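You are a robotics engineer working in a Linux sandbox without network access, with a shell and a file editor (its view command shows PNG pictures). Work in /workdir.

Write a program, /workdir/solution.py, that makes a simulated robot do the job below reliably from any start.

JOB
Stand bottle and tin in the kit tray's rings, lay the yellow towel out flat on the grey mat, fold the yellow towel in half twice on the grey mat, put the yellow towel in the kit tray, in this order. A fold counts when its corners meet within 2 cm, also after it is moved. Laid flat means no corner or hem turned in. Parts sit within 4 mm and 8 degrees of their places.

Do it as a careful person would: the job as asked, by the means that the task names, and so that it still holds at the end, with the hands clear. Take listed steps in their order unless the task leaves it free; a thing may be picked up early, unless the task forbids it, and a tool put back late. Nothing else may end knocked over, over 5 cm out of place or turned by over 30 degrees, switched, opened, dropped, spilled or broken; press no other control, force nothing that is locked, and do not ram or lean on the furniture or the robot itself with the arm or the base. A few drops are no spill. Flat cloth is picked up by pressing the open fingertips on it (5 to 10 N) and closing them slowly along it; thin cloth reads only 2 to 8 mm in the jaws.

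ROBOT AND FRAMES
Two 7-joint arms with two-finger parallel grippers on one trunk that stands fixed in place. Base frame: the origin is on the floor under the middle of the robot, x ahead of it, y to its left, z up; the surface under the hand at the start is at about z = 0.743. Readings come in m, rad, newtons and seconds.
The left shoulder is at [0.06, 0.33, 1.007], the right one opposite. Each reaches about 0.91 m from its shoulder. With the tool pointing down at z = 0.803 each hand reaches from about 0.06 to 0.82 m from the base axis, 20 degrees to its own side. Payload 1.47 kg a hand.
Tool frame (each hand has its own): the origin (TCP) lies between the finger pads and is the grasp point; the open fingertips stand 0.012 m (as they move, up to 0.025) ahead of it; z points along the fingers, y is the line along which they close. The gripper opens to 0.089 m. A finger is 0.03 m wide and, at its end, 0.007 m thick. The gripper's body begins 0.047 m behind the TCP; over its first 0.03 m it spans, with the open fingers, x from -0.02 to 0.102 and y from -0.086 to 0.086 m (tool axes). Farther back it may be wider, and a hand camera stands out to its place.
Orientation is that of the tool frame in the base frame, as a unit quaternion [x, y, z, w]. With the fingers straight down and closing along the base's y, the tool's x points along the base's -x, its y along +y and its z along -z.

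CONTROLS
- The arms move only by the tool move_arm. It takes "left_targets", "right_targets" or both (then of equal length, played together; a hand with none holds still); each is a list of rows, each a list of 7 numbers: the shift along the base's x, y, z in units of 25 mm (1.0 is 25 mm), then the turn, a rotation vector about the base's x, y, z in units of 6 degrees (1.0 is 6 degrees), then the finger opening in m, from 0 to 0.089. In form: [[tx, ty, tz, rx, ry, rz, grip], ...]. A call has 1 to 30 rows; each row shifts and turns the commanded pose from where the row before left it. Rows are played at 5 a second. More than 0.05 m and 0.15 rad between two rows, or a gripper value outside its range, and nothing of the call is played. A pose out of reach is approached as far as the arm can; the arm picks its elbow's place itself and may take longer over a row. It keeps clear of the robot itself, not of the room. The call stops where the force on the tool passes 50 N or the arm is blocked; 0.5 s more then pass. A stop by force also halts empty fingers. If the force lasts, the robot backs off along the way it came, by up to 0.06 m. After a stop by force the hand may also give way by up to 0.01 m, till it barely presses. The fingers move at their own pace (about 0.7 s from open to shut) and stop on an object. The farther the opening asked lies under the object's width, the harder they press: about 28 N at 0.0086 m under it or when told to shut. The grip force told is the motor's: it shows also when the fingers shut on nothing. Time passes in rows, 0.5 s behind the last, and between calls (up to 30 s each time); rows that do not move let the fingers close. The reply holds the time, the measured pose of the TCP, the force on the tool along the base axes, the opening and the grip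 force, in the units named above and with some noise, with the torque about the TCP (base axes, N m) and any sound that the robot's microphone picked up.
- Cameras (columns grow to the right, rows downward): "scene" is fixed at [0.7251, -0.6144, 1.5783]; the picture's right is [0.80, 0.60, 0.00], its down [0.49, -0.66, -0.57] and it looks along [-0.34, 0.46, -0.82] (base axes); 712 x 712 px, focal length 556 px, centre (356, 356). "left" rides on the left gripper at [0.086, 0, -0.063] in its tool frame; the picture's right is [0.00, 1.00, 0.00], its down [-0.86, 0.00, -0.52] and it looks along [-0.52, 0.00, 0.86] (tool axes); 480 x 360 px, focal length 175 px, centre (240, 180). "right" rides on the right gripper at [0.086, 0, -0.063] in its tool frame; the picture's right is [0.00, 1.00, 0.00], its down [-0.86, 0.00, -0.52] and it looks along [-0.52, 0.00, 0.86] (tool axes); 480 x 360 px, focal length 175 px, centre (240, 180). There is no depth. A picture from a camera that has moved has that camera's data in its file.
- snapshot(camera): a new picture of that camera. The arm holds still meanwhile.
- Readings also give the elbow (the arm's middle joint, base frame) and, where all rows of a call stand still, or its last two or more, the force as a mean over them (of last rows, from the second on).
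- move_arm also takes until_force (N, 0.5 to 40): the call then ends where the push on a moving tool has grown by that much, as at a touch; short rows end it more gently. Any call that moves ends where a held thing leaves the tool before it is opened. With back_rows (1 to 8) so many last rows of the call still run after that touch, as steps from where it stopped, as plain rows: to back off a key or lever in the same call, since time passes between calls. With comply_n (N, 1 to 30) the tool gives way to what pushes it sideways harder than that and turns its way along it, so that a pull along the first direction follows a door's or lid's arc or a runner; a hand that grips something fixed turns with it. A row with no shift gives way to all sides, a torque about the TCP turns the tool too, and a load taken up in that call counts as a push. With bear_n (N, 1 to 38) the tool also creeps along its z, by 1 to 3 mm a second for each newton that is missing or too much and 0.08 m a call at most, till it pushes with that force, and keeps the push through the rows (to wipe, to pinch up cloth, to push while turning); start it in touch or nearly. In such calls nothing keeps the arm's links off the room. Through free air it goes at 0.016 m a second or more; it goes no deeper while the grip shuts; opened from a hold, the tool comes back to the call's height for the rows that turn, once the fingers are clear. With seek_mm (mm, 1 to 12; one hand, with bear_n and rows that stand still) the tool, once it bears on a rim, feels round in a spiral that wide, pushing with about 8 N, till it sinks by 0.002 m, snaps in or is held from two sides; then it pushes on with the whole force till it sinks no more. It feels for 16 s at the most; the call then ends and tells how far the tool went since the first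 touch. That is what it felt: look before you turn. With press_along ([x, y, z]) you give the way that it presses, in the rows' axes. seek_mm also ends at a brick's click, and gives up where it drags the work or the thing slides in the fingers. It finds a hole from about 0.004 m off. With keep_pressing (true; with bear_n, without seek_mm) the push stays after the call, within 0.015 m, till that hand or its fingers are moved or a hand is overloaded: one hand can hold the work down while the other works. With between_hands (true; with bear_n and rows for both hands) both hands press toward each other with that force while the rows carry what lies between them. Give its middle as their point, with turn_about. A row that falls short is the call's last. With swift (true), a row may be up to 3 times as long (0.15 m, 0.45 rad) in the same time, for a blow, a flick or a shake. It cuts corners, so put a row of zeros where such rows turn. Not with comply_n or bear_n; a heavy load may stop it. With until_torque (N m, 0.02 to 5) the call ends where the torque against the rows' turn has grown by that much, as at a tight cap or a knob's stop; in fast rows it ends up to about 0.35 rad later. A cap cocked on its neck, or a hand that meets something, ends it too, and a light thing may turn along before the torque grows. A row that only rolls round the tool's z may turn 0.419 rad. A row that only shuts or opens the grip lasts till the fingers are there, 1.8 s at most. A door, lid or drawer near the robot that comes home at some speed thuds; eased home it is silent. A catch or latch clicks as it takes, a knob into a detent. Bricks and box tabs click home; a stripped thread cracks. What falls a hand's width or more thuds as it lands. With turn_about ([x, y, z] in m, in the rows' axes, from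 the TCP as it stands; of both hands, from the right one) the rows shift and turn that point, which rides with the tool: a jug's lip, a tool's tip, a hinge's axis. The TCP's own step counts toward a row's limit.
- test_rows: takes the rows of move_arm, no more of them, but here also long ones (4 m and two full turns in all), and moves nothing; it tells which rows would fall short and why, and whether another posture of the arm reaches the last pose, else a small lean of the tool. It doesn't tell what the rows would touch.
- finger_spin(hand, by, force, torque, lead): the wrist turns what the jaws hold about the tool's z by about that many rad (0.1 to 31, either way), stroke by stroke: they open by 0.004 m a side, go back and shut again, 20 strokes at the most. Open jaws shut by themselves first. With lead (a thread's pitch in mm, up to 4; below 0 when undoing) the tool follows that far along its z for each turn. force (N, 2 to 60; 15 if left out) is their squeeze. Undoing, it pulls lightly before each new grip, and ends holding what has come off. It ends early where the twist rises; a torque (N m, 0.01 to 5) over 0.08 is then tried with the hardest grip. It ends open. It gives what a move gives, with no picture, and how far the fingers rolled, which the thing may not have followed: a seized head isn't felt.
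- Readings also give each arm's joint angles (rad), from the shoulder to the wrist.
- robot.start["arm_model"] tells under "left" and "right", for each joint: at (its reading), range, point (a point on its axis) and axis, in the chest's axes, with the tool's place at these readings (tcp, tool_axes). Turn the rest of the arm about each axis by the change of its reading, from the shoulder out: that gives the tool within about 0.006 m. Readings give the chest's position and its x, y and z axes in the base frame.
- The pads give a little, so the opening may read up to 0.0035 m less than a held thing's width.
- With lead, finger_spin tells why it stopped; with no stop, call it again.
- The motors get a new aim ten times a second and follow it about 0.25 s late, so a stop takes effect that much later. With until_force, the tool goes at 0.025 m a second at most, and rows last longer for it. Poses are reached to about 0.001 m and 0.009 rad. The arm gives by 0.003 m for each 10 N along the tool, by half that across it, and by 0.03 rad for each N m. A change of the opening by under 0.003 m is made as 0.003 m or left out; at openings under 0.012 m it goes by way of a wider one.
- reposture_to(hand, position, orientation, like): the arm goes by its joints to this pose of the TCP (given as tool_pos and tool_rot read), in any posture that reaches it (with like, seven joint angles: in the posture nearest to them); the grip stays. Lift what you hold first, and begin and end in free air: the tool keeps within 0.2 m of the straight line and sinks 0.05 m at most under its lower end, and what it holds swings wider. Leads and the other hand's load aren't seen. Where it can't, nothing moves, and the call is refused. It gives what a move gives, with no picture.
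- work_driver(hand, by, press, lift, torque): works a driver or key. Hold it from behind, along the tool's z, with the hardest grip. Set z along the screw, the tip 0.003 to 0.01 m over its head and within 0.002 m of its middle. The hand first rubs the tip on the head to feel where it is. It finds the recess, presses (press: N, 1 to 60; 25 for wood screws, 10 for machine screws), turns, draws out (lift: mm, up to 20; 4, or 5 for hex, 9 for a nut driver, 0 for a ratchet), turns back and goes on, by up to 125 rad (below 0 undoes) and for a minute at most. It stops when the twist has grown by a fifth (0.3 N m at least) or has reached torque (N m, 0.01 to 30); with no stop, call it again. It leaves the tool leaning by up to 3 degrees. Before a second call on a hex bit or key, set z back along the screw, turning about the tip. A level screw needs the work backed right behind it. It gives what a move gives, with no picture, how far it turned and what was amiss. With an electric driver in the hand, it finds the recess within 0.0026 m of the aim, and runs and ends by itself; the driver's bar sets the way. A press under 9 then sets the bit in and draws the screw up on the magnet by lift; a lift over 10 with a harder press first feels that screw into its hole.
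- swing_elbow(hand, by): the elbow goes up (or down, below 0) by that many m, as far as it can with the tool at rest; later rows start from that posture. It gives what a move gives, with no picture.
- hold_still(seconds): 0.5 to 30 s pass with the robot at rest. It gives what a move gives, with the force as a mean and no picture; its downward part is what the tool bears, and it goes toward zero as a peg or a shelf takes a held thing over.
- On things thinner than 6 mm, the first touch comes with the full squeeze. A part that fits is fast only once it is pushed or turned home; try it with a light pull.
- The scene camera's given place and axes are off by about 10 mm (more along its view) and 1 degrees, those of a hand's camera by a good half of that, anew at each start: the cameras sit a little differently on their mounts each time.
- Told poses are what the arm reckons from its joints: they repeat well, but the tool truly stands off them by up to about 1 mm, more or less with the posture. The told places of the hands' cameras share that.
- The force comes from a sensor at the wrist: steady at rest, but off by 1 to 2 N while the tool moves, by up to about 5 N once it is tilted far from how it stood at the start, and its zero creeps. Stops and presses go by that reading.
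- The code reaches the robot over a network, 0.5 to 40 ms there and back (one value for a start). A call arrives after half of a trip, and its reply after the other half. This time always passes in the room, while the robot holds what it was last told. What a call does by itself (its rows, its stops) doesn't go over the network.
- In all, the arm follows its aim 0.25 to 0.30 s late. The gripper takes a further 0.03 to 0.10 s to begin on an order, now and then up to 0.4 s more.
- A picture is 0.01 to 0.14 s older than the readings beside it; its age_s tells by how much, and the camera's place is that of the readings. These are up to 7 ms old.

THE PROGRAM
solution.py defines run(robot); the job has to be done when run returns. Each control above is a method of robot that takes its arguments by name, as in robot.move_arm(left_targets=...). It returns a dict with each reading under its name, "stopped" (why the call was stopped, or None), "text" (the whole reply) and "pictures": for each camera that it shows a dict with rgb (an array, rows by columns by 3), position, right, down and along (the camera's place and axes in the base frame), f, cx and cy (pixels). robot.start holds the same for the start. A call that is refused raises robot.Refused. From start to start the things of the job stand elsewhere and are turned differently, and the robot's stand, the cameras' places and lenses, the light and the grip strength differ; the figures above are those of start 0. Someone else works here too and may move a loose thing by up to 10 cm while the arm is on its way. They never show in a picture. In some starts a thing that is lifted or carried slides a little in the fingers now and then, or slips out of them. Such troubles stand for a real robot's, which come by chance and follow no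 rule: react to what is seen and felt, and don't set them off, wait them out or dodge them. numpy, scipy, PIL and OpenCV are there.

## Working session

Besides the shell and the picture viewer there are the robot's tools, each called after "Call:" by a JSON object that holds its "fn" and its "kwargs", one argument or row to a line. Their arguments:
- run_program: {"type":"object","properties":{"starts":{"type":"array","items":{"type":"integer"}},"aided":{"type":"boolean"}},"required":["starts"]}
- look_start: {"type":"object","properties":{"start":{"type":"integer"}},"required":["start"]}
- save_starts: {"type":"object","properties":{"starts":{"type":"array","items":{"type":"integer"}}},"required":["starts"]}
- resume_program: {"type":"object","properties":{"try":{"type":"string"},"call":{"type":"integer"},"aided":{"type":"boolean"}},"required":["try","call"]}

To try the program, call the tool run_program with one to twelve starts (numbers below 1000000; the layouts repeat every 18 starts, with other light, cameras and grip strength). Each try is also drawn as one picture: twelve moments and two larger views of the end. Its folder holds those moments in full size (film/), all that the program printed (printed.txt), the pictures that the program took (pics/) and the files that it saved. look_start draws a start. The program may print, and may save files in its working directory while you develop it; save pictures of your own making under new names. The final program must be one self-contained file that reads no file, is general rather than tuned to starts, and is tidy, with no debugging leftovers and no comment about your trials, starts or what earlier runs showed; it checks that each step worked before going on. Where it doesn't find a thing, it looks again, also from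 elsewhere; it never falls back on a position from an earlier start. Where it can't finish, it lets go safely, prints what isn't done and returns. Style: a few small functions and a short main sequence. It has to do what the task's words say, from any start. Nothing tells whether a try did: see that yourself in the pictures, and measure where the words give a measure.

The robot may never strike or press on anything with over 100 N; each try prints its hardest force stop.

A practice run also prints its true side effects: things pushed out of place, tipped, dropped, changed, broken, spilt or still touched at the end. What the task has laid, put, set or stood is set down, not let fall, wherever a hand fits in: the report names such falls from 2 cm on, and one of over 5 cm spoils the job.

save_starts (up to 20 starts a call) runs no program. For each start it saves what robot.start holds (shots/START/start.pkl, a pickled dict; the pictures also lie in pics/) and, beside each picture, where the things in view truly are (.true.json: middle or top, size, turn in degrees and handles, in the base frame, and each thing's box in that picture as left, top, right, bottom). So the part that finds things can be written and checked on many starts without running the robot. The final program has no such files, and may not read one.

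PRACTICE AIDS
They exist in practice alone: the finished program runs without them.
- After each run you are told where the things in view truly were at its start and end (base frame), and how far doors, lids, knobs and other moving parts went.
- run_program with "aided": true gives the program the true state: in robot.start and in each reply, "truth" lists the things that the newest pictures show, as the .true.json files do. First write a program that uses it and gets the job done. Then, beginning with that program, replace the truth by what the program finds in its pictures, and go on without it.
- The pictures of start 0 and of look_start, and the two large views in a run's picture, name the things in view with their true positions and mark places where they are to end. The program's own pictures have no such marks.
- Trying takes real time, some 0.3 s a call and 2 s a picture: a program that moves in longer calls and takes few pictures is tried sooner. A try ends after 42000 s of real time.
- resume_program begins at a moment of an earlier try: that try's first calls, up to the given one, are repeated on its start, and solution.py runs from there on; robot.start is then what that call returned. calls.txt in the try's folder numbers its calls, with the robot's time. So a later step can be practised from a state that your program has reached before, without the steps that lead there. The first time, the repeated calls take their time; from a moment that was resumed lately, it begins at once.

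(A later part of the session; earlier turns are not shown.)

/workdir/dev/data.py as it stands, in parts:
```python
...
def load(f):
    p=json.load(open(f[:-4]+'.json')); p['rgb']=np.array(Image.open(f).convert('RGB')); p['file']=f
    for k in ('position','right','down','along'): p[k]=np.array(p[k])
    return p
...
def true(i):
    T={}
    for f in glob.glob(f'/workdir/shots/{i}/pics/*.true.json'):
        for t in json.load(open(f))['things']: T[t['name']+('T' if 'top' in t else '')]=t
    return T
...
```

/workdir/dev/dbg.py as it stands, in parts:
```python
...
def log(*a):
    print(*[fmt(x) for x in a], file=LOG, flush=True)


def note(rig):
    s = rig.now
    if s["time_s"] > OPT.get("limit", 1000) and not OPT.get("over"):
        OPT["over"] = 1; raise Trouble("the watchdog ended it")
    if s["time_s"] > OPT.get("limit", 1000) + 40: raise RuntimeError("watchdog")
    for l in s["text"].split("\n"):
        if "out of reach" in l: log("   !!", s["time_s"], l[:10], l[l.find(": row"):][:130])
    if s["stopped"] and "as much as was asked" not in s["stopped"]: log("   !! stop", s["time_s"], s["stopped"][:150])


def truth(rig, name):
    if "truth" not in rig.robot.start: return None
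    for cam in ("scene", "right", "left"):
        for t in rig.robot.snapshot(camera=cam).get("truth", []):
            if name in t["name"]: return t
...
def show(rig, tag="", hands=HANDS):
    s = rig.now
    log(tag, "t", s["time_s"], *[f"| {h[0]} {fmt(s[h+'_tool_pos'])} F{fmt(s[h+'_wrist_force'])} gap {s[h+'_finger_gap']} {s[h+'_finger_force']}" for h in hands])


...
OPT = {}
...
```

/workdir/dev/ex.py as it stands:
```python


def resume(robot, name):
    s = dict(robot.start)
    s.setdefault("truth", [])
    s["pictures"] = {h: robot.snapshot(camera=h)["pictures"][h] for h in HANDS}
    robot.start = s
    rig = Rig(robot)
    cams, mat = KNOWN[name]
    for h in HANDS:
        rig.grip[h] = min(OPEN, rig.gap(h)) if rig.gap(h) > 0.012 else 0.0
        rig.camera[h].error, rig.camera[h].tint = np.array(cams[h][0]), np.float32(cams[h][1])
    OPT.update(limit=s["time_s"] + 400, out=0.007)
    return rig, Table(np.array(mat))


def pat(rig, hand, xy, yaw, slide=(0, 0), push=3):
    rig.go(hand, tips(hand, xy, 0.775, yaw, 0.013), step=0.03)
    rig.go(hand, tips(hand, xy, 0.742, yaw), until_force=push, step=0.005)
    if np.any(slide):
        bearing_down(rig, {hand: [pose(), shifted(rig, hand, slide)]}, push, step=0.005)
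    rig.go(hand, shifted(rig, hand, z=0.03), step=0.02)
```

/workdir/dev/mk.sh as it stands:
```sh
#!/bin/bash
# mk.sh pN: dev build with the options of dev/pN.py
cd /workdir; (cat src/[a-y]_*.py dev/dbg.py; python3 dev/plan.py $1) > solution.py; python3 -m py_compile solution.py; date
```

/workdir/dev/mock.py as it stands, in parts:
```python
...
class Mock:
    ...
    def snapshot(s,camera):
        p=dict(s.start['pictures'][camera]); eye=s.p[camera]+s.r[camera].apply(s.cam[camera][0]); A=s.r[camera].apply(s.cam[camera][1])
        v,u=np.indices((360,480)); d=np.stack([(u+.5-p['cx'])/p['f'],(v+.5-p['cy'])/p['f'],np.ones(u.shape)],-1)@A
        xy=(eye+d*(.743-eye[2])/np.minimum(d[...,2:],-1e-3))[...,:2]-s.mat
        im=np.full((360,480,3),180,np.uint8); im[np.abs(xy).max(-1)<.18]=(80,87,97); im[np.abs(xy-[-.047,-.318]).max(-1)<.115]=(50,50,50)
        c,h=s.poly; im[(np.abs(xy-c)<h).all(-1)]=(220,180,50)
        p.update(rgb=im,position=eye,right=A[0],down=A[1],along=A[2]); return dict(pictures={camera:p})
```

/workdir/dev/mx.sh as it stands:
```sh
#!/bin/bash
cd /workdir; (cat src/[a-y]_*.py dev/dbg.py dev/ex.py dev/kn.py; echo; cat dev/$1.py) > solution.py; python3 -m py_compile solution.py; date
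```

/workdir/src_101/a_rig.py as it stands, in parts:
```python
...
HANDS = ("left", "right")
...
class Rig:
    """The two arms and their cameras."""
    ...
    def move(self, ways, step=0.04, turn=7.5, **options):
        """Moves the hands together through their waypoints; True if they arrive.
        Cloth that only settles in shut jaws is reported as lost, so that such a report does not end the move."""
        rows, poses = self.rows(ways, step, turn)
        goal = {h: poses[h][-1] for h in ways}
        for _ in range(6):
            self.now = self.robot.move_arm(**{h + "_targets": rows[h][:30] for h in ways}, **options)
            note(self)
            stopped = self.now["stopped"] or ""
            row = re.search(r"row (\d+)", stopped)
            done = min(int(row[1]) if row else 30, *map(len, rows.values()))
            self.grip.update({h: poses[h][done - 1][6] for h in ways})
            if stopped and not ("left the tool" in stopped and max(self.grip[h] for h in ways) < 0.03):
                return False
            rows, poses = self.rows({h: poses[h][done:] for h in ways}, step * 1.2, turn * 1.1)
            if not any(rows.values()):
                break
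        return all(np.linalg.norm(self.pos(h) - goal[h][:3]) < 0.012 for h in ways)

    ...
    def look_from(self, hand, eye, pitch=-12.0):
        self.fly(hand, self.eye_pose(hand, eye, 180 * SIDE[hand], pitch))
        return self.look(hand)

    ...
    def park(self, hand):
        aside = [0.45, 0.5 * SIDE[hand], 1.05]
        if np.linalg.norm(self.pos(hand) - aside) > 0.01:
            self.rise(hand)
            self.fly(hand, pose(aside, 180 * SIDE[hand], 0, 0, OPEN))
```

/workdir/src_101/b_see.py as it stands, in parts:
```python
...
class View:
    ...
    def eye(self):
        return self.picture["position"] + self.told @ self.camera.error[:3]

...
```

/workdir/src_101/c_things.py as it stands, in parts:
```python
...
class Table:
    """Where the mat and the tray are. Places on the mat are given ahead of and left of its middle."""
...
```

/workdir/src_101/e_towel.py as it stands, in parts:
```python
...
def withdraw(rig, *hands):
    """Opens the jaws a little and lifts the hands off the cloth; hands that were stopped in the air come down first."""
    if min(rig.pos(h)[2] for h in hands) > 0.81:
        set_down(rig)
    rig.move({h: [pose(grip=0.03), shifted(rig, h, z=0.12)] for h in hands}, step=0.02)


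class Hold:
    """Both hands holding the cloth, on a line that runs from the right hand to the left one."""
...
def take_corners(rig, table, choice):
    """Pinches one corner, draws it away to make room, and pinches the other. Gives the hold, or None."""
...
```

```bash
cd /workdir; for r in runs/094_* runs/099_*; do [ -f $r/log.txt ] && awk -v r=$(basename $r) '/===== fold_along/{f=1; s=r":"} f&&/^short|^pinch|^gaps|stop/{s=s" "$0} f&&/^neat/{print s" "$NF; f=0}' $r/log.txt; done | cut -c1-220
```

```text
094_start54: short .0115 short .0032 short -. pinch .0039 .0053 gaps .0039 .0032 gaps .0044 .0037 True
094_start55: short .0115 short .001 short -.0005 pinch .004 .0036 gaps .004 .0036 gaps .0043 .0036 True
094_start56: short .0115 short .002 short .0001 pinch .0047 . False
094_start56: short .0115 short .0031 short -.0004 pinch .0039 .0047 gaps .0039 .0047 gaps .0044 .0047 True
094_start57: short .0115 short .0028 short -.0007 pinch .006 .0056 gaps .0028 .0036 gaps .0032 .004 True
094_start57: short .0115 short .0015 short .0007 pinch .0052 .0064 gaps .0048 .006 gaps .0036 .006 True
094_start59: short .0115 short .0037 short -.0009 pinch .0056 .0063 gaps .0053 .0035 gaps .0038 .0038 True
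094_start60: short .0115 short .001 pinch .0036 .0036 gaps .0032 .0036 gaps .0032 .004 True
094_start61: short .0115 short .0006 pinch .0039 .0036 gaps .0036 .0031 gaps .0036 .0036 True
094_start62: short .0115 short .002 short -. pinch .0043 .0043 gaps .0043 .0041 gaps .0049 .0043 True
094_start64: short .0115 short .0003 pinch .004 .0036 gaps .004 .0032 gaps .0043 .0036 True
094_start65: short .0115 short .0017 short . pinch .0045 .0053 gaps .0045 .0053 gaps .004 .0053 True
099_start66: short .0115 short .001 short .001 pinch .005 .005 gaps .0043 .005 gaps .004 .005 True
099_start68: short .0115 short .0017 short .0005 pinch .0041 .0053 gaps .0036 .0048 gaps .0031 .0048 True
099_start69: short .0115 short .002 short -.0007 pinch .0036 .0043 gaps .0036 .004 gaps .0043 .004 True
099_start70: short .0115 short .0004 pinch .0029 .0029 False
099_start70: short .0115 short .0017 short .0008 pinch .0047 .0043 gaps .004 .0043 gaps .004 .004 True
099_start71: short .0115 short .0024 short -.0005 pinch .0058 .0048 gaps .0051 .0045 gaps .0038 .0045 True
099_start72: short .0115 short .0035 short .0002 pinch .0059 .0048 gaps .0056 .0037 gaps .0056 .0041 True
099_start73: short .0115 short -.0002 pinch .0049 .0051 gaps .0027 .0049 gaps .0035 .0049 True
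099_start73: short .0115 short .0013 short -.0003 pinch .0043 .0043 gaps .0027 .0041 gaps .0032 .0041 True
099_start74: short .0115 short .0016 short .0003 pinch .0043 .0043 gaps .0043 .0043 gaps .0035 .0043 True
099_start75: short .0115 short .0009 pinch .0048 .0052 gaps .0043 .0048 gaps .0041 .0048 True
099_start76: short .0115 short .0006 pinch .0048 .0011 False
099_start76: short .0115 short .0018 short .0004 pinch .0039 .0036 gaps .0039 .0036 gaps .0045 .0039 True
099_start77: short .0115 short .0026 short -.0008 pinch .004 .0049 gaps .0036 .0043 gaps .0036 .0043 True
```

```bash
cd /workdir; cat > /tmp/q.py <<'E'
import cv2,numpy as np,glob
rows=[(94,'312_left 316_left 320_right 331_left'),(95,'403_left 409_left 413_right 423_left'),(100,'255_left 261_left 264_right 275_left'),(101,'255_left 262_left 265_right 276_left'),(97,'240_left 247_left 250_right 264_left')]
out=[]
for s,n in rows:
    ims=[]
    for k in n.split():
        im=cv2.imread(f'/workdir/runs/101_start{s}/pics/{k}.png')
        im=cv2.resize(im[110:290,130:350] if k!=n.split()[-1] else im[90:270,130:350],None,fx=1.5,fy=1.5,interpolation=cv2.INTER_CUBIC); cv2.putText(im,f'{s} {k}',(3,14),0,0.5,(255,0,255)); ims.append(im)
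    out.append(np.hstack(ims))
cv2.imwrite('/tmp/a.png',np.vstack(out))
E
python3 /tmp/q.py
```

```text
(no output)
```

View /tmp/a.png

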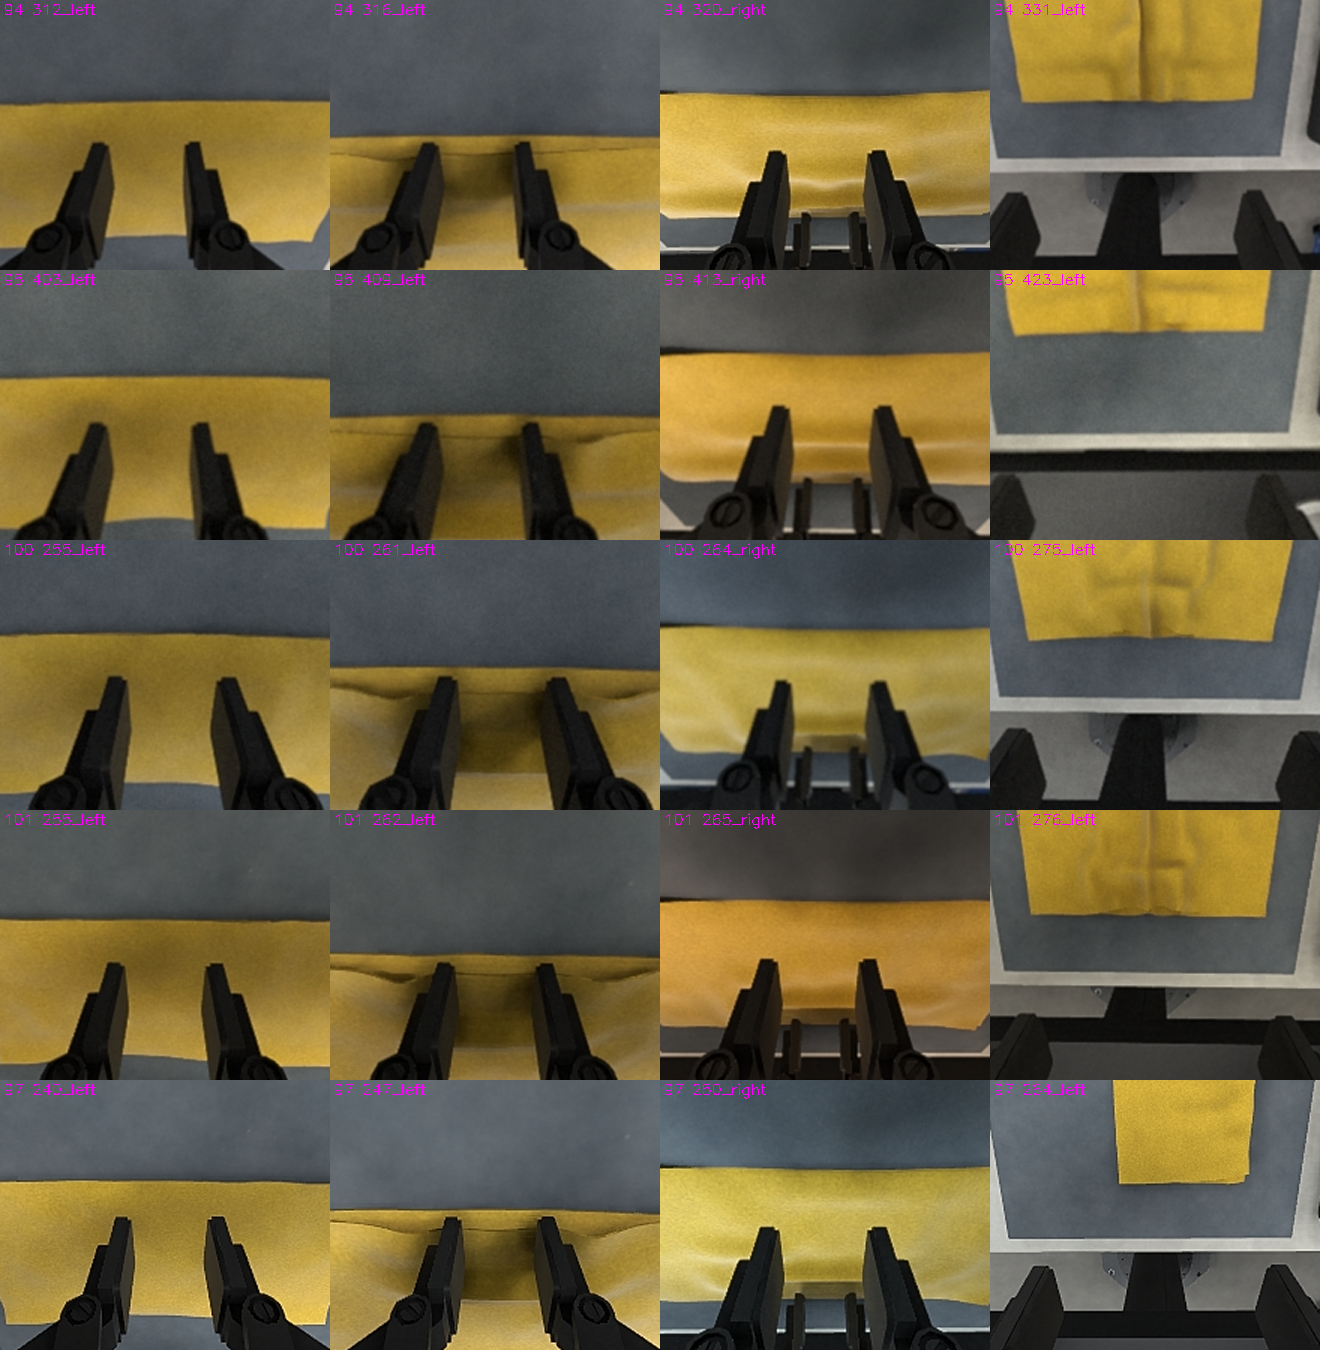

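```bash
cd /workdir; python3 - <<'E'
import json,glob
for i in range(18):
    f=glob.glob(f'shots/{i}/**/*scene*.true.json',recursive=True)[0]
    t=json.load(open(f)); t=t if isinstance(t,list) else t.get('things',t)
    m=[x for x in t if 'mat' in x['name']][0]; print(i,m.get('top',m.get('centre')),end=' | ')
E
echo; cat runs/094_*/log.txt runs/099_*/log.txt | grep "^pinch \[" | grep -o "\.00[0-9]*\| \.\]" | sort | uniq -c | tr '\n' ' '; echo; cat runs/094_*/log.txt runs/099_*/log.txt | grep "stop" | cut -c1-140 | sed -E 's/stop [0-9.]+/stop/; s/row [0-9]+/row/' | sort | uniq -c | sort -rn | head -20; grep -B8 -A3 "50 N\|passed" runs/099_start69/log.txt | cut -c1-200 | head -40; sed -n 340,385p src/e_towel.py; cat dev/plan.py
```

```text
0 [0.395, -0.095, 0.743] | 1 [0.445, -0.045, 0.743] | 2 [0.545, 0.005, 0.743] | 3 [0.595, -0.145, 0.743] | 4 [0.545, -0.045, 0.743] | 5 [0.395, -0.095, 0.743] | 6 [0.595, -0.145, 0.743] | 7 [0.495, 0.005, 0.743] | 8 [0.445, -0.045, 0.743] | 9 [0.495, 0.055, 0.743] | 10 [0.545, -0.045, 0.743] | 11 [0.445, -0.045, 0.743] | 12 [0.545, -0.095, 0.743] | 13 [0.595, -0.095, 0.743] | 14 [0.445, -0.095, 0.743] | 15 [0.445, -0.145, 0.743] | 16 [0.445, -0.045, 0.743] | 17 [0.495, -0.095, 0.743] | 
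      5  .]       1 .0008       1 .0011       1 .0013       1 .0014       1 .002       2 .0022      32 .0023      25 .0024      16 .0025       4 .0026       5 .0027       3 .0028       6 .0029       2 .003       2 .0031      21 .0032       3 .0033       3 .0035      18 .0036       1 .0037       3 .0038       3 .0039      13 .004       4 .0041       8 .0043      11 .0044       1 .0046       5 .0047       4 .0048       3 .0049       1 .005       4 .0051       3 .0052       5 .0053       1 .0055       5 .0056       2 .0059       3 .006       3 .0061       1 .0063       1 .0064       1 .0065       1 .0068       1 .007       1 .0072       1 .0073       1 .0075       2 .0079       2 .008       1 .0083       3 .0084       1 .0086       1 .0096 
     18    !! stop stopped in row (left hand): the arm was blocked (arm near the other arm); the commanded pose is now the measured one
      7    !! stop stopped in row (right hand): it sank and bears again, or is held from two sides; the commanded pose is now the measured o
      6    !! stop stopped in row (right hand): the held thing left the tool; the commanded pose is now the measured one
      5    !! stop stopped in row (left hand): the held thing left the tool; the commanded pose is now the measured one
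      2    !! stop stopped in row (right hand): the arm was blocked; the commanded pose is now the measured one
      1    !! stop stopped in row (right hand): the force on the tool passed its limit at 50 N (the readings are from after the stop); the c
flat? [.296 .2806 .2929 .2484] .0079 [22 20 16 18] [.0585 .016] -5.4 24 6
STROKE
rubbed [[6.8 .0036] [4.7 .0036]]
@ seen 296.5 [[.285 .006 .744] [.285 -.289 .747] [.58 -.293 .744] [.582 .004 .744]] 1. .75 
flat? [.2967 .2959 .2983 .2982] .0047 [21 18 19 19] [-.0105 -.0003] .1465 2 5
SHAKE [[.2874 .0043] [.2841 -.2877]] -1
pinch [[left .0033]]
again [-.0007 .0014] .9773
   !! stop 325.4 stopped in row 5 (right hand): the force on the tool passed its limit at 50 N (the readings are from after the stop); the commanded pose is now the me
pinch [[right .0023]]
taut .2777 3.5
@ seen 349.0 [[.287 .003 .744] [.283 -.292 .744] [.527 -.294 .744] [.53 .001 .744]] .92 .758 
    offsets = edges(view, places, -inward[None], MAT_Z + 0.002, 0.01, yellowness)
    return place - inward * np.median(np.nan_to_num(offsets))


def fold_along(rig, table, sheet):
    """Lifts the doubled towel by its middle line. A pinch takes only the layer that it touches, so the left hand
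    first pushes the upper hem back a little and then tips its fingers' corners onto the lower one."""
    way, opening = across(unit(sheet.right - sheet.left)), 0.034

    def corner_at(hand, xy, z, lean):
        inward, (back, up) = SIDE[hand] * way, 0.0125 * heading(lean)
        yaw = bearing(way) + 180 * (hand == "right")
        return tips(hand, xy + back * inward, z + up, yaw, opening, lean * inward, across(way))

    def touch(hand, xy, lean):
        rig.go(hand, corner_at(hand, xy, 0.76, lean), step=0.02)
        rig.go(hand, corner_at(hand, xy, 0.74, lean), until_force=3, step=0.004)

    rig.fly_both({"left": corner_at("left", sheet.near - 0.01 * way, 0.80, 0),
                  "right": corner_at("right", sheet.far + 0.03 * way, 0.84, 10)})
    hem = hem_at(rig.look("left"), sheet.near, way)
    corner = hem - 0.007 * way
    touch("left", corner, 0)
    for _ in range(3):
        short = (hem - corner) @ way + 0.0045
        log("short", short)
        if short < 0.001:
            break
        bearing_down(rig, {"left": [pose(), shifted(rig, "left", short * way)]}, 4, step=0.004)
        corner = (rig.pos("left") + rig.rot("left").apply([0.0125, 0, TIP]))[:2]
        hem = hem_at(rig.look("left"), corner, way)
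    tipped = corner_at("left", corner, rig.pos("left")[2] - TIP - 0.001, 20)
    bearing_down(rig, {"left": [tipped]}, 4, step=0.015, turn=4)
    rig.go("right", corner_at("right", sheet.far + 0.005 * way, 0.79, 10))
    touch("right", hem_at(rig.look("right"), sheet.far, -way), 10)
    bearing_down(rig, {h: [pose()] * 3 + shutting(opening) for h in HANDS}, 7)
    log("pinch", rig.gap("left"), rig.gap("right"))
    rig.look("left"); rig.look("right")  #D
    end = table.at(table.local(sheet.middle)[0], -0.10)
    held = has_cloth(rig, HANDS, 2) and Hold(rig, 10).drape(end, -table.axes[:, 1], table.turn + 180, 0.24)
    withdraw(rig, *HANDS)
    return held


def nip(rig, fold, way):
    """Takes a small bite of a fold with the right hand, since a large one would shift the layers. The finger
import sys,pickle
exec(open(f'/workdir/dev/{sys.argv[1]}.py').read())
out=[]
for i,o in BY_START.items():
    s=pickle.load(open(f'/workdir/shots/{i}/start.pkl','rb')); out.append(([*s['left_tool_pos'],*s['right_tool_pos']],{**BASE,**o}))
print("BASE =",BASE); print("BY_POSE =",out)
```

```bash
cd /workdir; cat > dev/r10.py <<'E'
def run(robot):
    global has_cloth, corner_again
    rig = Rig(robot); OPT.update(limit=900)
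    table = Table(np.array([.3955, -.0936, 0.15]))
    plain = rig.move
    def move(ways, *a, **k):
        r = plain(ways, *a, **k)
        if "bear_n" in k or "until_force" in k or rig.now["stopped"]:
            show(rig, str(list(k)[:1]), list(ways)); log("      ", rig.now[list(ways)[-1] + "_joint angles"], str(rig.now["stopped"])[:100])
        return r
    rig.move = move
    has_cloth = lambda *a: True
    corner_again = lambda rig, hand, *c: c
    X, Y = np.eye(2)
    for r, l in (([0.237, -0.24], [0.236, 0.052]), ([0.202, -0.233], [0.222, 0.057]), ([0.339, -0.231], [0.334, 0.047]), ([.284, -.288], [.287, .004])):
        rig.park("right")
        rig.look_from("left", [table.middle[0] - 0.02, table.middle[1], 1.144], -15)
        log("SHAKE", r)
        take_corners(rig, table, {"left": (np.array(l), -Y, X), "right": (np.array(r), Y, X)})
        withdraw(rig, *HANDS)
    for h in HANDS: rig.park(h)
E
dev/mx.sh r10
```

```text
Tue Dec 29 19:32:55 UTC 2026
```

Call:
{"fn": "run_program", "kwargs": {
  "starts": [95],
  "aided": true
}}

```text
start 95: the program ran to its end; ended at 150 s after 90 calls; force stops 0; side effects: none; picture: runs/103_start95/film.png
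truly, at the start (base frame, m): polish bottle middle [0.609, 0.13, 0.801], turned -66.0 degrees; wax tin middle [0.717, 0.163, 0.76], turned -120.0 degrees; yellow towel middle [0.346, 0.161, 0.757], its own corners [[0.287, 0.253, 0.748], [0.345, 0.186, 0.741], [0.261, 0.137, 0.741], [0.45, 0.163, 0.742]], 26% lying open; grey mat top [0.395, -0.095, 0.743], turned -90.0 degrees; kit tray top [0.348, -0.413, 0.744], turned -90.0 degrees; kit tray middle [0.381, -0.413, 0.757], turned -90.0 degrees
truly, at the end (base frame, m): polish bottle middle [0.609, 0.13, 0.801], turned -66.0 degrees; wax tin middle [0.717, 0.163, 0.76], turned -120.0 degrees; yellow towel middle [0.346, 0.161, 0.757], its own corners [[0.287, 0.253, 0.748], [0.345, 0.186, 0.741], [0.261, 0.137, 0.741], [0.45, 0.163, 0.742]], 26% lying open; grey mat top [0.395, -0.095, 0.743], turned -90.0 degrees; kit tray top [0.348, -0.413, 0.744], turned -90.0 degrees; kit tray middle [0.381, -0.413, 0.757], turned -90.0 degrees
```

```bash
cd /workdir; cp sol_101.py solution.py; cut -c1-200 runs/103_start95/log.txt | sed -E ':a;N;$!ba;s/\n       / /g'
```

```text
SHAKE [.237 -.24]
['until_force'] t 18.3 | r [.2701 -.2262 .7719] F[.4 .2 -.1] gap 0.0423 0.1 [.408 -.354 .075 3.1 .054 .415 1.997] None
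['bear_n'] t 20.2 | r [.2712 -.2259 .7666] F[-1.3 -4.3 13.0] gap 0.0431 3.3 [.407 -.316 .073 3.1 .058 .382 1.99] None
   !! stop 21.1 stopped in row 1 (right hand): the held thing left the tool; the commanded pose is now the measured one
['bear_n'] t 21.1 | r [.2708 -.2259 .768] F[-.3 . 1.3] gap 0.0305 0.0 [.407 -.326 .073 3.1 .059 .394 1.99] stopped in row 1 (right hand): the held thing left the tool; the commanded pose is now the measured 
pinch [[right .0305]]
['until_force'] t 26.2 | l [.2681 .0384 .7717] F[-.1 .2 .] gap 0.042 0.1 [1.457 .061 -.496 2.7 .073 .435 -.672] None
['bear_n'] t 27.6 | l [.2685 .0385 .7666] F[-2.1 3.2 9.2] gap 0.0423 1.8 [1.452 .082 -.485 2.7 .101 .421 -.696] None
['bear_n'] t 30.5 | l [.2682 .0385 .767] F[-1.3 2.2 7.3] gap 0.0 22.4 [1.452 .079 -.487 2.7 .091 .421 -.684] None
pinch [[left .]]
SHAKE [.202 -.233]
['until_force'] t 52.0 | l [.255 .0444 .7702] F[.2 .1 .1] gap 0.042 0.1 [.49 .03 .476 2.7 -.024 .421 2.6] None
['bear_n'] t 53.9 | l [.2568 .043 .7663] F[. 2.5 8.2] gap 0.0428 0.7 [.492 .051 .468 2.7 -.065 .405 2.6] None
['bear_n'] t 56.5 | l [.2549 .0433 .7672] F[-1.4 2.0 7.4] gap 0.0 20.7 [.492 .045 .471 2.7 -.052 .41 2.6] None
pinch [[left .]]
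['until_force'] t 61.4 | r [.2358 -.2188 .7716] F[.3 . .3] gap 0.042 0.0 [.428 -.487 .232 3.2 .246 .469 -1.159] None
['bear_n'] t 62.7 | r [.237 -.2187 .7667] F[. -3.3 8.2] gap 0.0428 1.2 [.426 -.447 .237 3.2 .243 .424 -1.154] None
   !! stop 64.2 stopped in row 2 (right hand): the held thing left the tool; the commanded pose is now the measured one
['bear_n'] t 65.5 | r [.2372 -.2187 .7675] F[-2.0 -2.0 7.7] gap 0.0 22.4 [.424 -.45 .234 3.2 .241 .436 -1.155] None
pinch [[right .]]
SHAKE [.339 -.231]
['until_force'] t 88.2 | r [.372 -.2166 .771] F[. .1 .6] gap 0.042 0.1 [-.072 -.017 .424 2.7 .016 .412 1.911] None
['bear_n'] t 90.2 | r [.3733 -.2162 .7672] F[1.2 .8 5.9] gap 0.0417 0.1 [-.073 .002 .422 2.7 -.005 .389 1.925] None
['bear_n'] t 93.5 | r [.3713 -.2168 .7675] F[-3.6 .2 9.1] gap 0.0 20.9 [-.073 -.003 .422 2.7 .005 .4 1.913] None
pinch [[right .]]
['until_force'] t 98.6 | l [.3662 .0338 .7717] F[-.4 .1 .] gap 0.042 0.0 [.775 .223 -.005 2.4 .005 .497 -.812] None
['bear_n'] t 99.9 | l [.3668 .0336 .7666] F[-2.2 2.9 9.2] gap 0.0428 2.4 [.773 .241 -.005 2.4 .003 .489 -.812] None
['bear_n'] t 103.3 | l [.367 .0334 .7671] F[-.5 1.4 8.0] gap 0.0 22.6 [.773 .239 -.005 2.4 . .49 -.805] None
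pinch [[left .]]
SHAKE [.284 -.288]
['until_force'] t 124.6 | l [.3195 -.0099 .7708] F[-.3 .2 .4] gap 0.0417 0.1 [.717 .237 .194 2.4 -.093 .511 2.6] None
['bear_n'] t 126.0 | l [.3203 -.01 .7665] F[-2.3 3.2 8.1] gap 0.042 1.7 [.717 .251 .19 2.4 -.096 .499 2.6] None
['bear_n'] t 128.9 | l [.3194 -.0104 .7671] F[-1.3 1.5 6.4] gap 0.0 22.5 [.723 .248 .188 2.4 -.098 .496 2.6] None
pinch [[left .]]
['until_force'] t 134.0 | r [.3167 -.2739 .7721] F[.1 .1 .7] gap 0.042 0.0 [.393 -.244 -.22 3.0 -.122 .394 -1.278] None
['bear_n'] t 135.4 | r [.3177 -.2737 .767] F[-2.0 -1.4 9.3] gap 0.0423 2.3 [.4 -.213 -.225 3.0 -.113 .372 -1.285] None
['bear_n'] t 137.7 | r [.3168 -.2737 .7678] F[-2.1 -.8 7.7] gap 0.0 22.6 [.393 -.22 -.216 3.0 -.126 .368 -1.272] None
pinch [[right .]]
```

```bash
cd /workdir; awk '$2>296 && $2<345 {printf "%s:%s%s ", $1,$2,substr($4,1,1)} END{print ""}' runs/099_start69/calls.txt; python3 - <<'E'
import glob
for d in sorted(glob.glob('/workdir/runs/10[01]_start*'))+sorted(glob.glob('/workdir/runs/099_start*')):
    L=[l.split() for l in open(d+'/calls.txt')]; t=[float(l[1]) for l in L]
    print(d[-12:],[(i+1,round(t[i]-t[i-1],1)) for i in range(130,len(L)) if L[i][3]=='move_arm' and t[i]-t[i-1]>6.6 and t[i]>170])
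E
```

```text
211:296.5m 212:296.5s 213:296.7s 214:299.0r 215:299.8m 216:301.6r 217:302.4m 218:303.7m 219:305.8m 220:307.2m 221:314.4m 222:315.4m 223:316.4m 224:316.4s 225:317.8m 226:319.9m 227:321.9m 228:325.4m 229:327.9m 230:330.1m 231:330.9m 232:331.6m 233:337.2m 234:339.6m 235:340.6m 236:343.1r 
/100_start78 [(144, 7.1), (227, 7.5), (279, 7.1), (286, 7.2), (320, 7.2), (370, 7.0), (397, 7.6)]
/100_start79 [(144, 7.1), (191, 6.9), (218, 7.5)]
/100_start80 [(143, 7.4), (191, 7.2), (218, 7.6), (253, 7.0), (270, 7.2), (277, 7.2), (316, 7.2), (384, 7.6)]
/100_start81 [(146, 7.1), (184, 7.4), (204, 7.1), (211, 7.0), (246, 7.4), (253, 7.4), (288, 7.2), (350, 7.0), (377, 7.4), (395, 7.2), (402, 7.2), (441, 7.0)]
/100_start82 [(221, 11.6), (228, 7.1), (273, 7.1), (300, 7.1), (318, 6.9), (325, 7.0), (364, 7.0)]
/100_start83 [(155, 11.5), (162, 6.9), (204, 7.0), (231, 7.6)]
/100_start84 [(198, 7.6), (312, 7.6)]
/100_start85 [(187, 7.2), (222, 6.9), (247, 8.0)]
/100_start86 [(167, 16.9), (191, 6.9), (238, 7.2), (283, 7.0), (310, 7.6), (345, 7.0), (369, 7.1), (401, 6.9), (419, 7.1), (446, 7.0), (453, 6.7), (488, 6.9), (515, 7.6)]
/100_start87 [(154, 7.1), (223, 7.7)]
/100_start88 [(151, 7.2), (170, 7.5), (177, 7.0), (212, 7.1), (244, 7.1), (251, 7.1), (287, 7.1), (294, 7.1), (354, 7.1)]
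/100_start89 [(144, 7.2), (152, 7.2), (222, 7.5)]
101_start100 [(159, 6.9), (203, 7.0), (230, 7.6), (248, 6.9), (255, 7.1), (293, 6.9), (318, 7.1)]
101_start101 [(156, 11.5), (233, 7.7), (251, 7.2), (258, 7.2), (325, 7.6)]
/101_start90 [(143, 6.9), (217, 7.2), (235, 6.9), (242, 6.9), (252, 7.2), (312, 7.6)]
/101_start91 [(144, 6.9), (208, 7.0), (235, 7.6)]
/101_start92 [(192, 7.0)]
/101_start93 [(234, 7.1), (242, 7.1), (286, 6.6), (311, 7.6)]
/101_start94 [(180, 7.2), (188, 7.1), (214, 7.1), (221, 7.1), (257, 7.1), (282, 7.5), (300, 7.1), (307, 7.0), (346, 7.0), (373, 7.2)]
/101_start95 [(144, 7.0), (151, 7.4), (191, 7.5), (302, 6.9), (309, 7.2), (344, 6.9), (396, 7.2), (404, 8.0)]
/101_start96 [(223, 6.9), (248, 7.5)]
/101_start97 [(150, 7.3), (217, 7.5)]
/101_start98 [(143, 7.0), (215, 7.6)]
/101_start99 [(146, 7.6), (186, 7.2), (253, 7.2), (289, 7.1), (296, 7.2), (331, 6.9), (358, 7.3)]
/099_start66 [(166, 7.0), (174, 7.3), (200, 7.4), (236, 7.2), (243, 7.1), (272, 7.2), (337, 6.9), (416, 7.1), (423, 7.2), (522, 7.5)]
/099_start67 [(140, 18.9), (169, 7.1), (177, 7.1), (209, 6.9), (318, 7.2), (325, 6.9), (377, 7.1), (404, 6.9), (506, 7.1), (513, 7.1), (534, 7.1), (541, 6.9)]
/099_start68 [(164, 19.4), (200, 7.1), (291, 6.9), (319, 7.6)]
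/099_start69 [(140, 19.3), (169, 7.2), (177, 11.5), (221, 7.2), (265, 7.0), (293, 7.3)]
/099_start70 [(204, 7.0), (232, 7.2), (262, 7.2), (269, 7.0), (307, 7.0), (361, 7.2), (397, 7.2), (423, 7.6), (445, 7.0), (452, 7.0), (493, 7.0), (521, 7.2)]
/099_start71 [(176, 7.0), (226, 7.0), (266, 7.5), (294, 8.0)]
/099_start72 [(173, 7.0), (223, 7.4), (228, 7.0), (279, 7.1), (307, 7.6)]
/099_start73 [(166, 6.9), (173, 7.2), (215, 7.0), (222, 7.2), (285, 7.6), (353, 7.4), (426, 7.0), (454, 7.6)]
/099_start74 [(180, 7.2), (187, 7.3), (230, 7.2), (274, 7.0), (302, 7.2)]
/099_start75 [(247, 7.1), (271, 7.4), (278, 7.2), (341, 7.6)]
/099_start76 [(314, 7.1), (351, 6.9), (377, 7.5), (399, 7.1), (406, 7.1), (449, 6.7)]
/099_start77 [(169, 7.0), (177, 7.0), (232, 6.9), (283, 7.1), (288, 7.0), (348, 7.6)]
```

Call:
{"fn": "save_starts", "kwargs": {
  "starts": [95]
}}

```text
shots/95: start.pkl, pics/000_scene.true.json, pics/000_right.true.json, pics/000_left.true.json
```

```bash
cd /workdir; sed -n 105,126p src/a_rig.py; python3 - <<'E'
import re
p='/workdir/src/a_rig.py'; s=open(p).read()
s=s.replace('''"left the tool" in stopped and max(self.grip[h] for h in ways) < 0.03):''','''"left the tool" in stopped and max(goal[h][6] for h in ways) < 0.03):''')
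open(p,'w').write(s)
p='/workdir/src/e_towel.py'; s=open(p).read()
s=s.replace('''    held = has_cloth(rig, HANDS, 2) and Hold(rig, 10)''','''    held = has_cloth(rig, HANDS, 1) and Hold(rig, 10)''')
open(p,'w').write(s)
p='/workdir/dev/dbg.py'; s=open(p).read()
s=s.replace('''log("   !! stop", s["time_s"], s["stopped"][:150])
''','''log("   !! stop", s["time_s"], s["stopped"][:150])
    if s["stopped"] and "passed its limit" in s["stopped"]:
        import traceback
        log("   !! FORCE in", [f.name + ":" + str(f.lineno) for f in traceback.extract_stack()[-7:-1]]); log("   !! TEXT", s["text"].replace("\\n", " ; "))
        rig.robot.snapshot(camera="scene")
''')
open(p,'w').write(s)
E
printf 'BASE=dict(limit=800, again=[1])\nBY_START={95: dict(again=[], limit=850)}\n' > dev/p6.py; diff -r src src_101
```

```text
                    rows[h].append(np.r_[(b - a)[:3] / 0.025, spin / 6, b[6]].tolist())
                    poses[h].append(b)
            last = goal
        return rows, poses

    def move(self, ways, step=0.04, turn=7.5, **options):
        """Moves the hands together through their waypoints; True if they arrive.
        Cloth that only settles in shut jaws is reported as lost, so that such a report does not end the move."""
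        rows, poses = self.rows(ways, step, turn)
        goal = {h: poses[h][-1] for h in ways}
        for _ in range(6):
            self.now = self.robot.move_arm(**{h + "_targets": rows[h][:30] for h in ways}, **options)
            note(self)
            stopped = self.now["stopped"] or ""
            row = re.search(r"row (\d+)", stopped)
            done = min(int(row[1]) if row else 30, *map(len, rows.values()))
            self.grip.update({h: poses[h][done - 1][6] for h in ways})
            if stopped and not ("left the tool" in stopped and max(self.grip[h] for h in ways) < 0.03):
                return False
            rows, poses = self.rows({h: poses[h][done:] for h in ways}, step * 1.2, turn * 1.1)
            if not any(rows.values()):
                break
diff -r src/a_rig.py src_101/a_rig.py
122c122
<             if stopped and not ("left the tool" in stopped and max(goal[h][6] for h in ways) < 0.03):
---
>             if stopped and not ("left the tool" in stopped and max(self.grip[h] for h in ways) < 0.03):
diff -r src/e_towel.py src_101/e_towel.py
379c379
<     held = has_cloth(rig, HANDS, 1) and Hold(rig, 10).drape(end, -table.axes[:, 1], table.turn + 180, 0.24)
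---
>     held = has_cloth(rig, HANDS, 2) and Hold(rig, 10).drape(end, -table.axes[:, 1], table.turn + 180, 0.24)
```

```bash
cd /workdir; dev/mk.sh p6; tail -3 solution.py
```

```text
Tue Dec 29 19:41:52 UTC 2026
            stand_in_ring(rig, table, TIN, table.at(*spot)); globals()["stand_in_rings"] = lambda r, t: stand_in_ring(r, t, BOTTLE, t.at(*BOTTLE.spot))
BASE = {'limit': 800, 'again': [1]}
BY_POSE = [([0.4501, 0.6676, 1.0554, 0.4903, -0.2326, 1.0003], {'limit': 850, 'again': []})]
```

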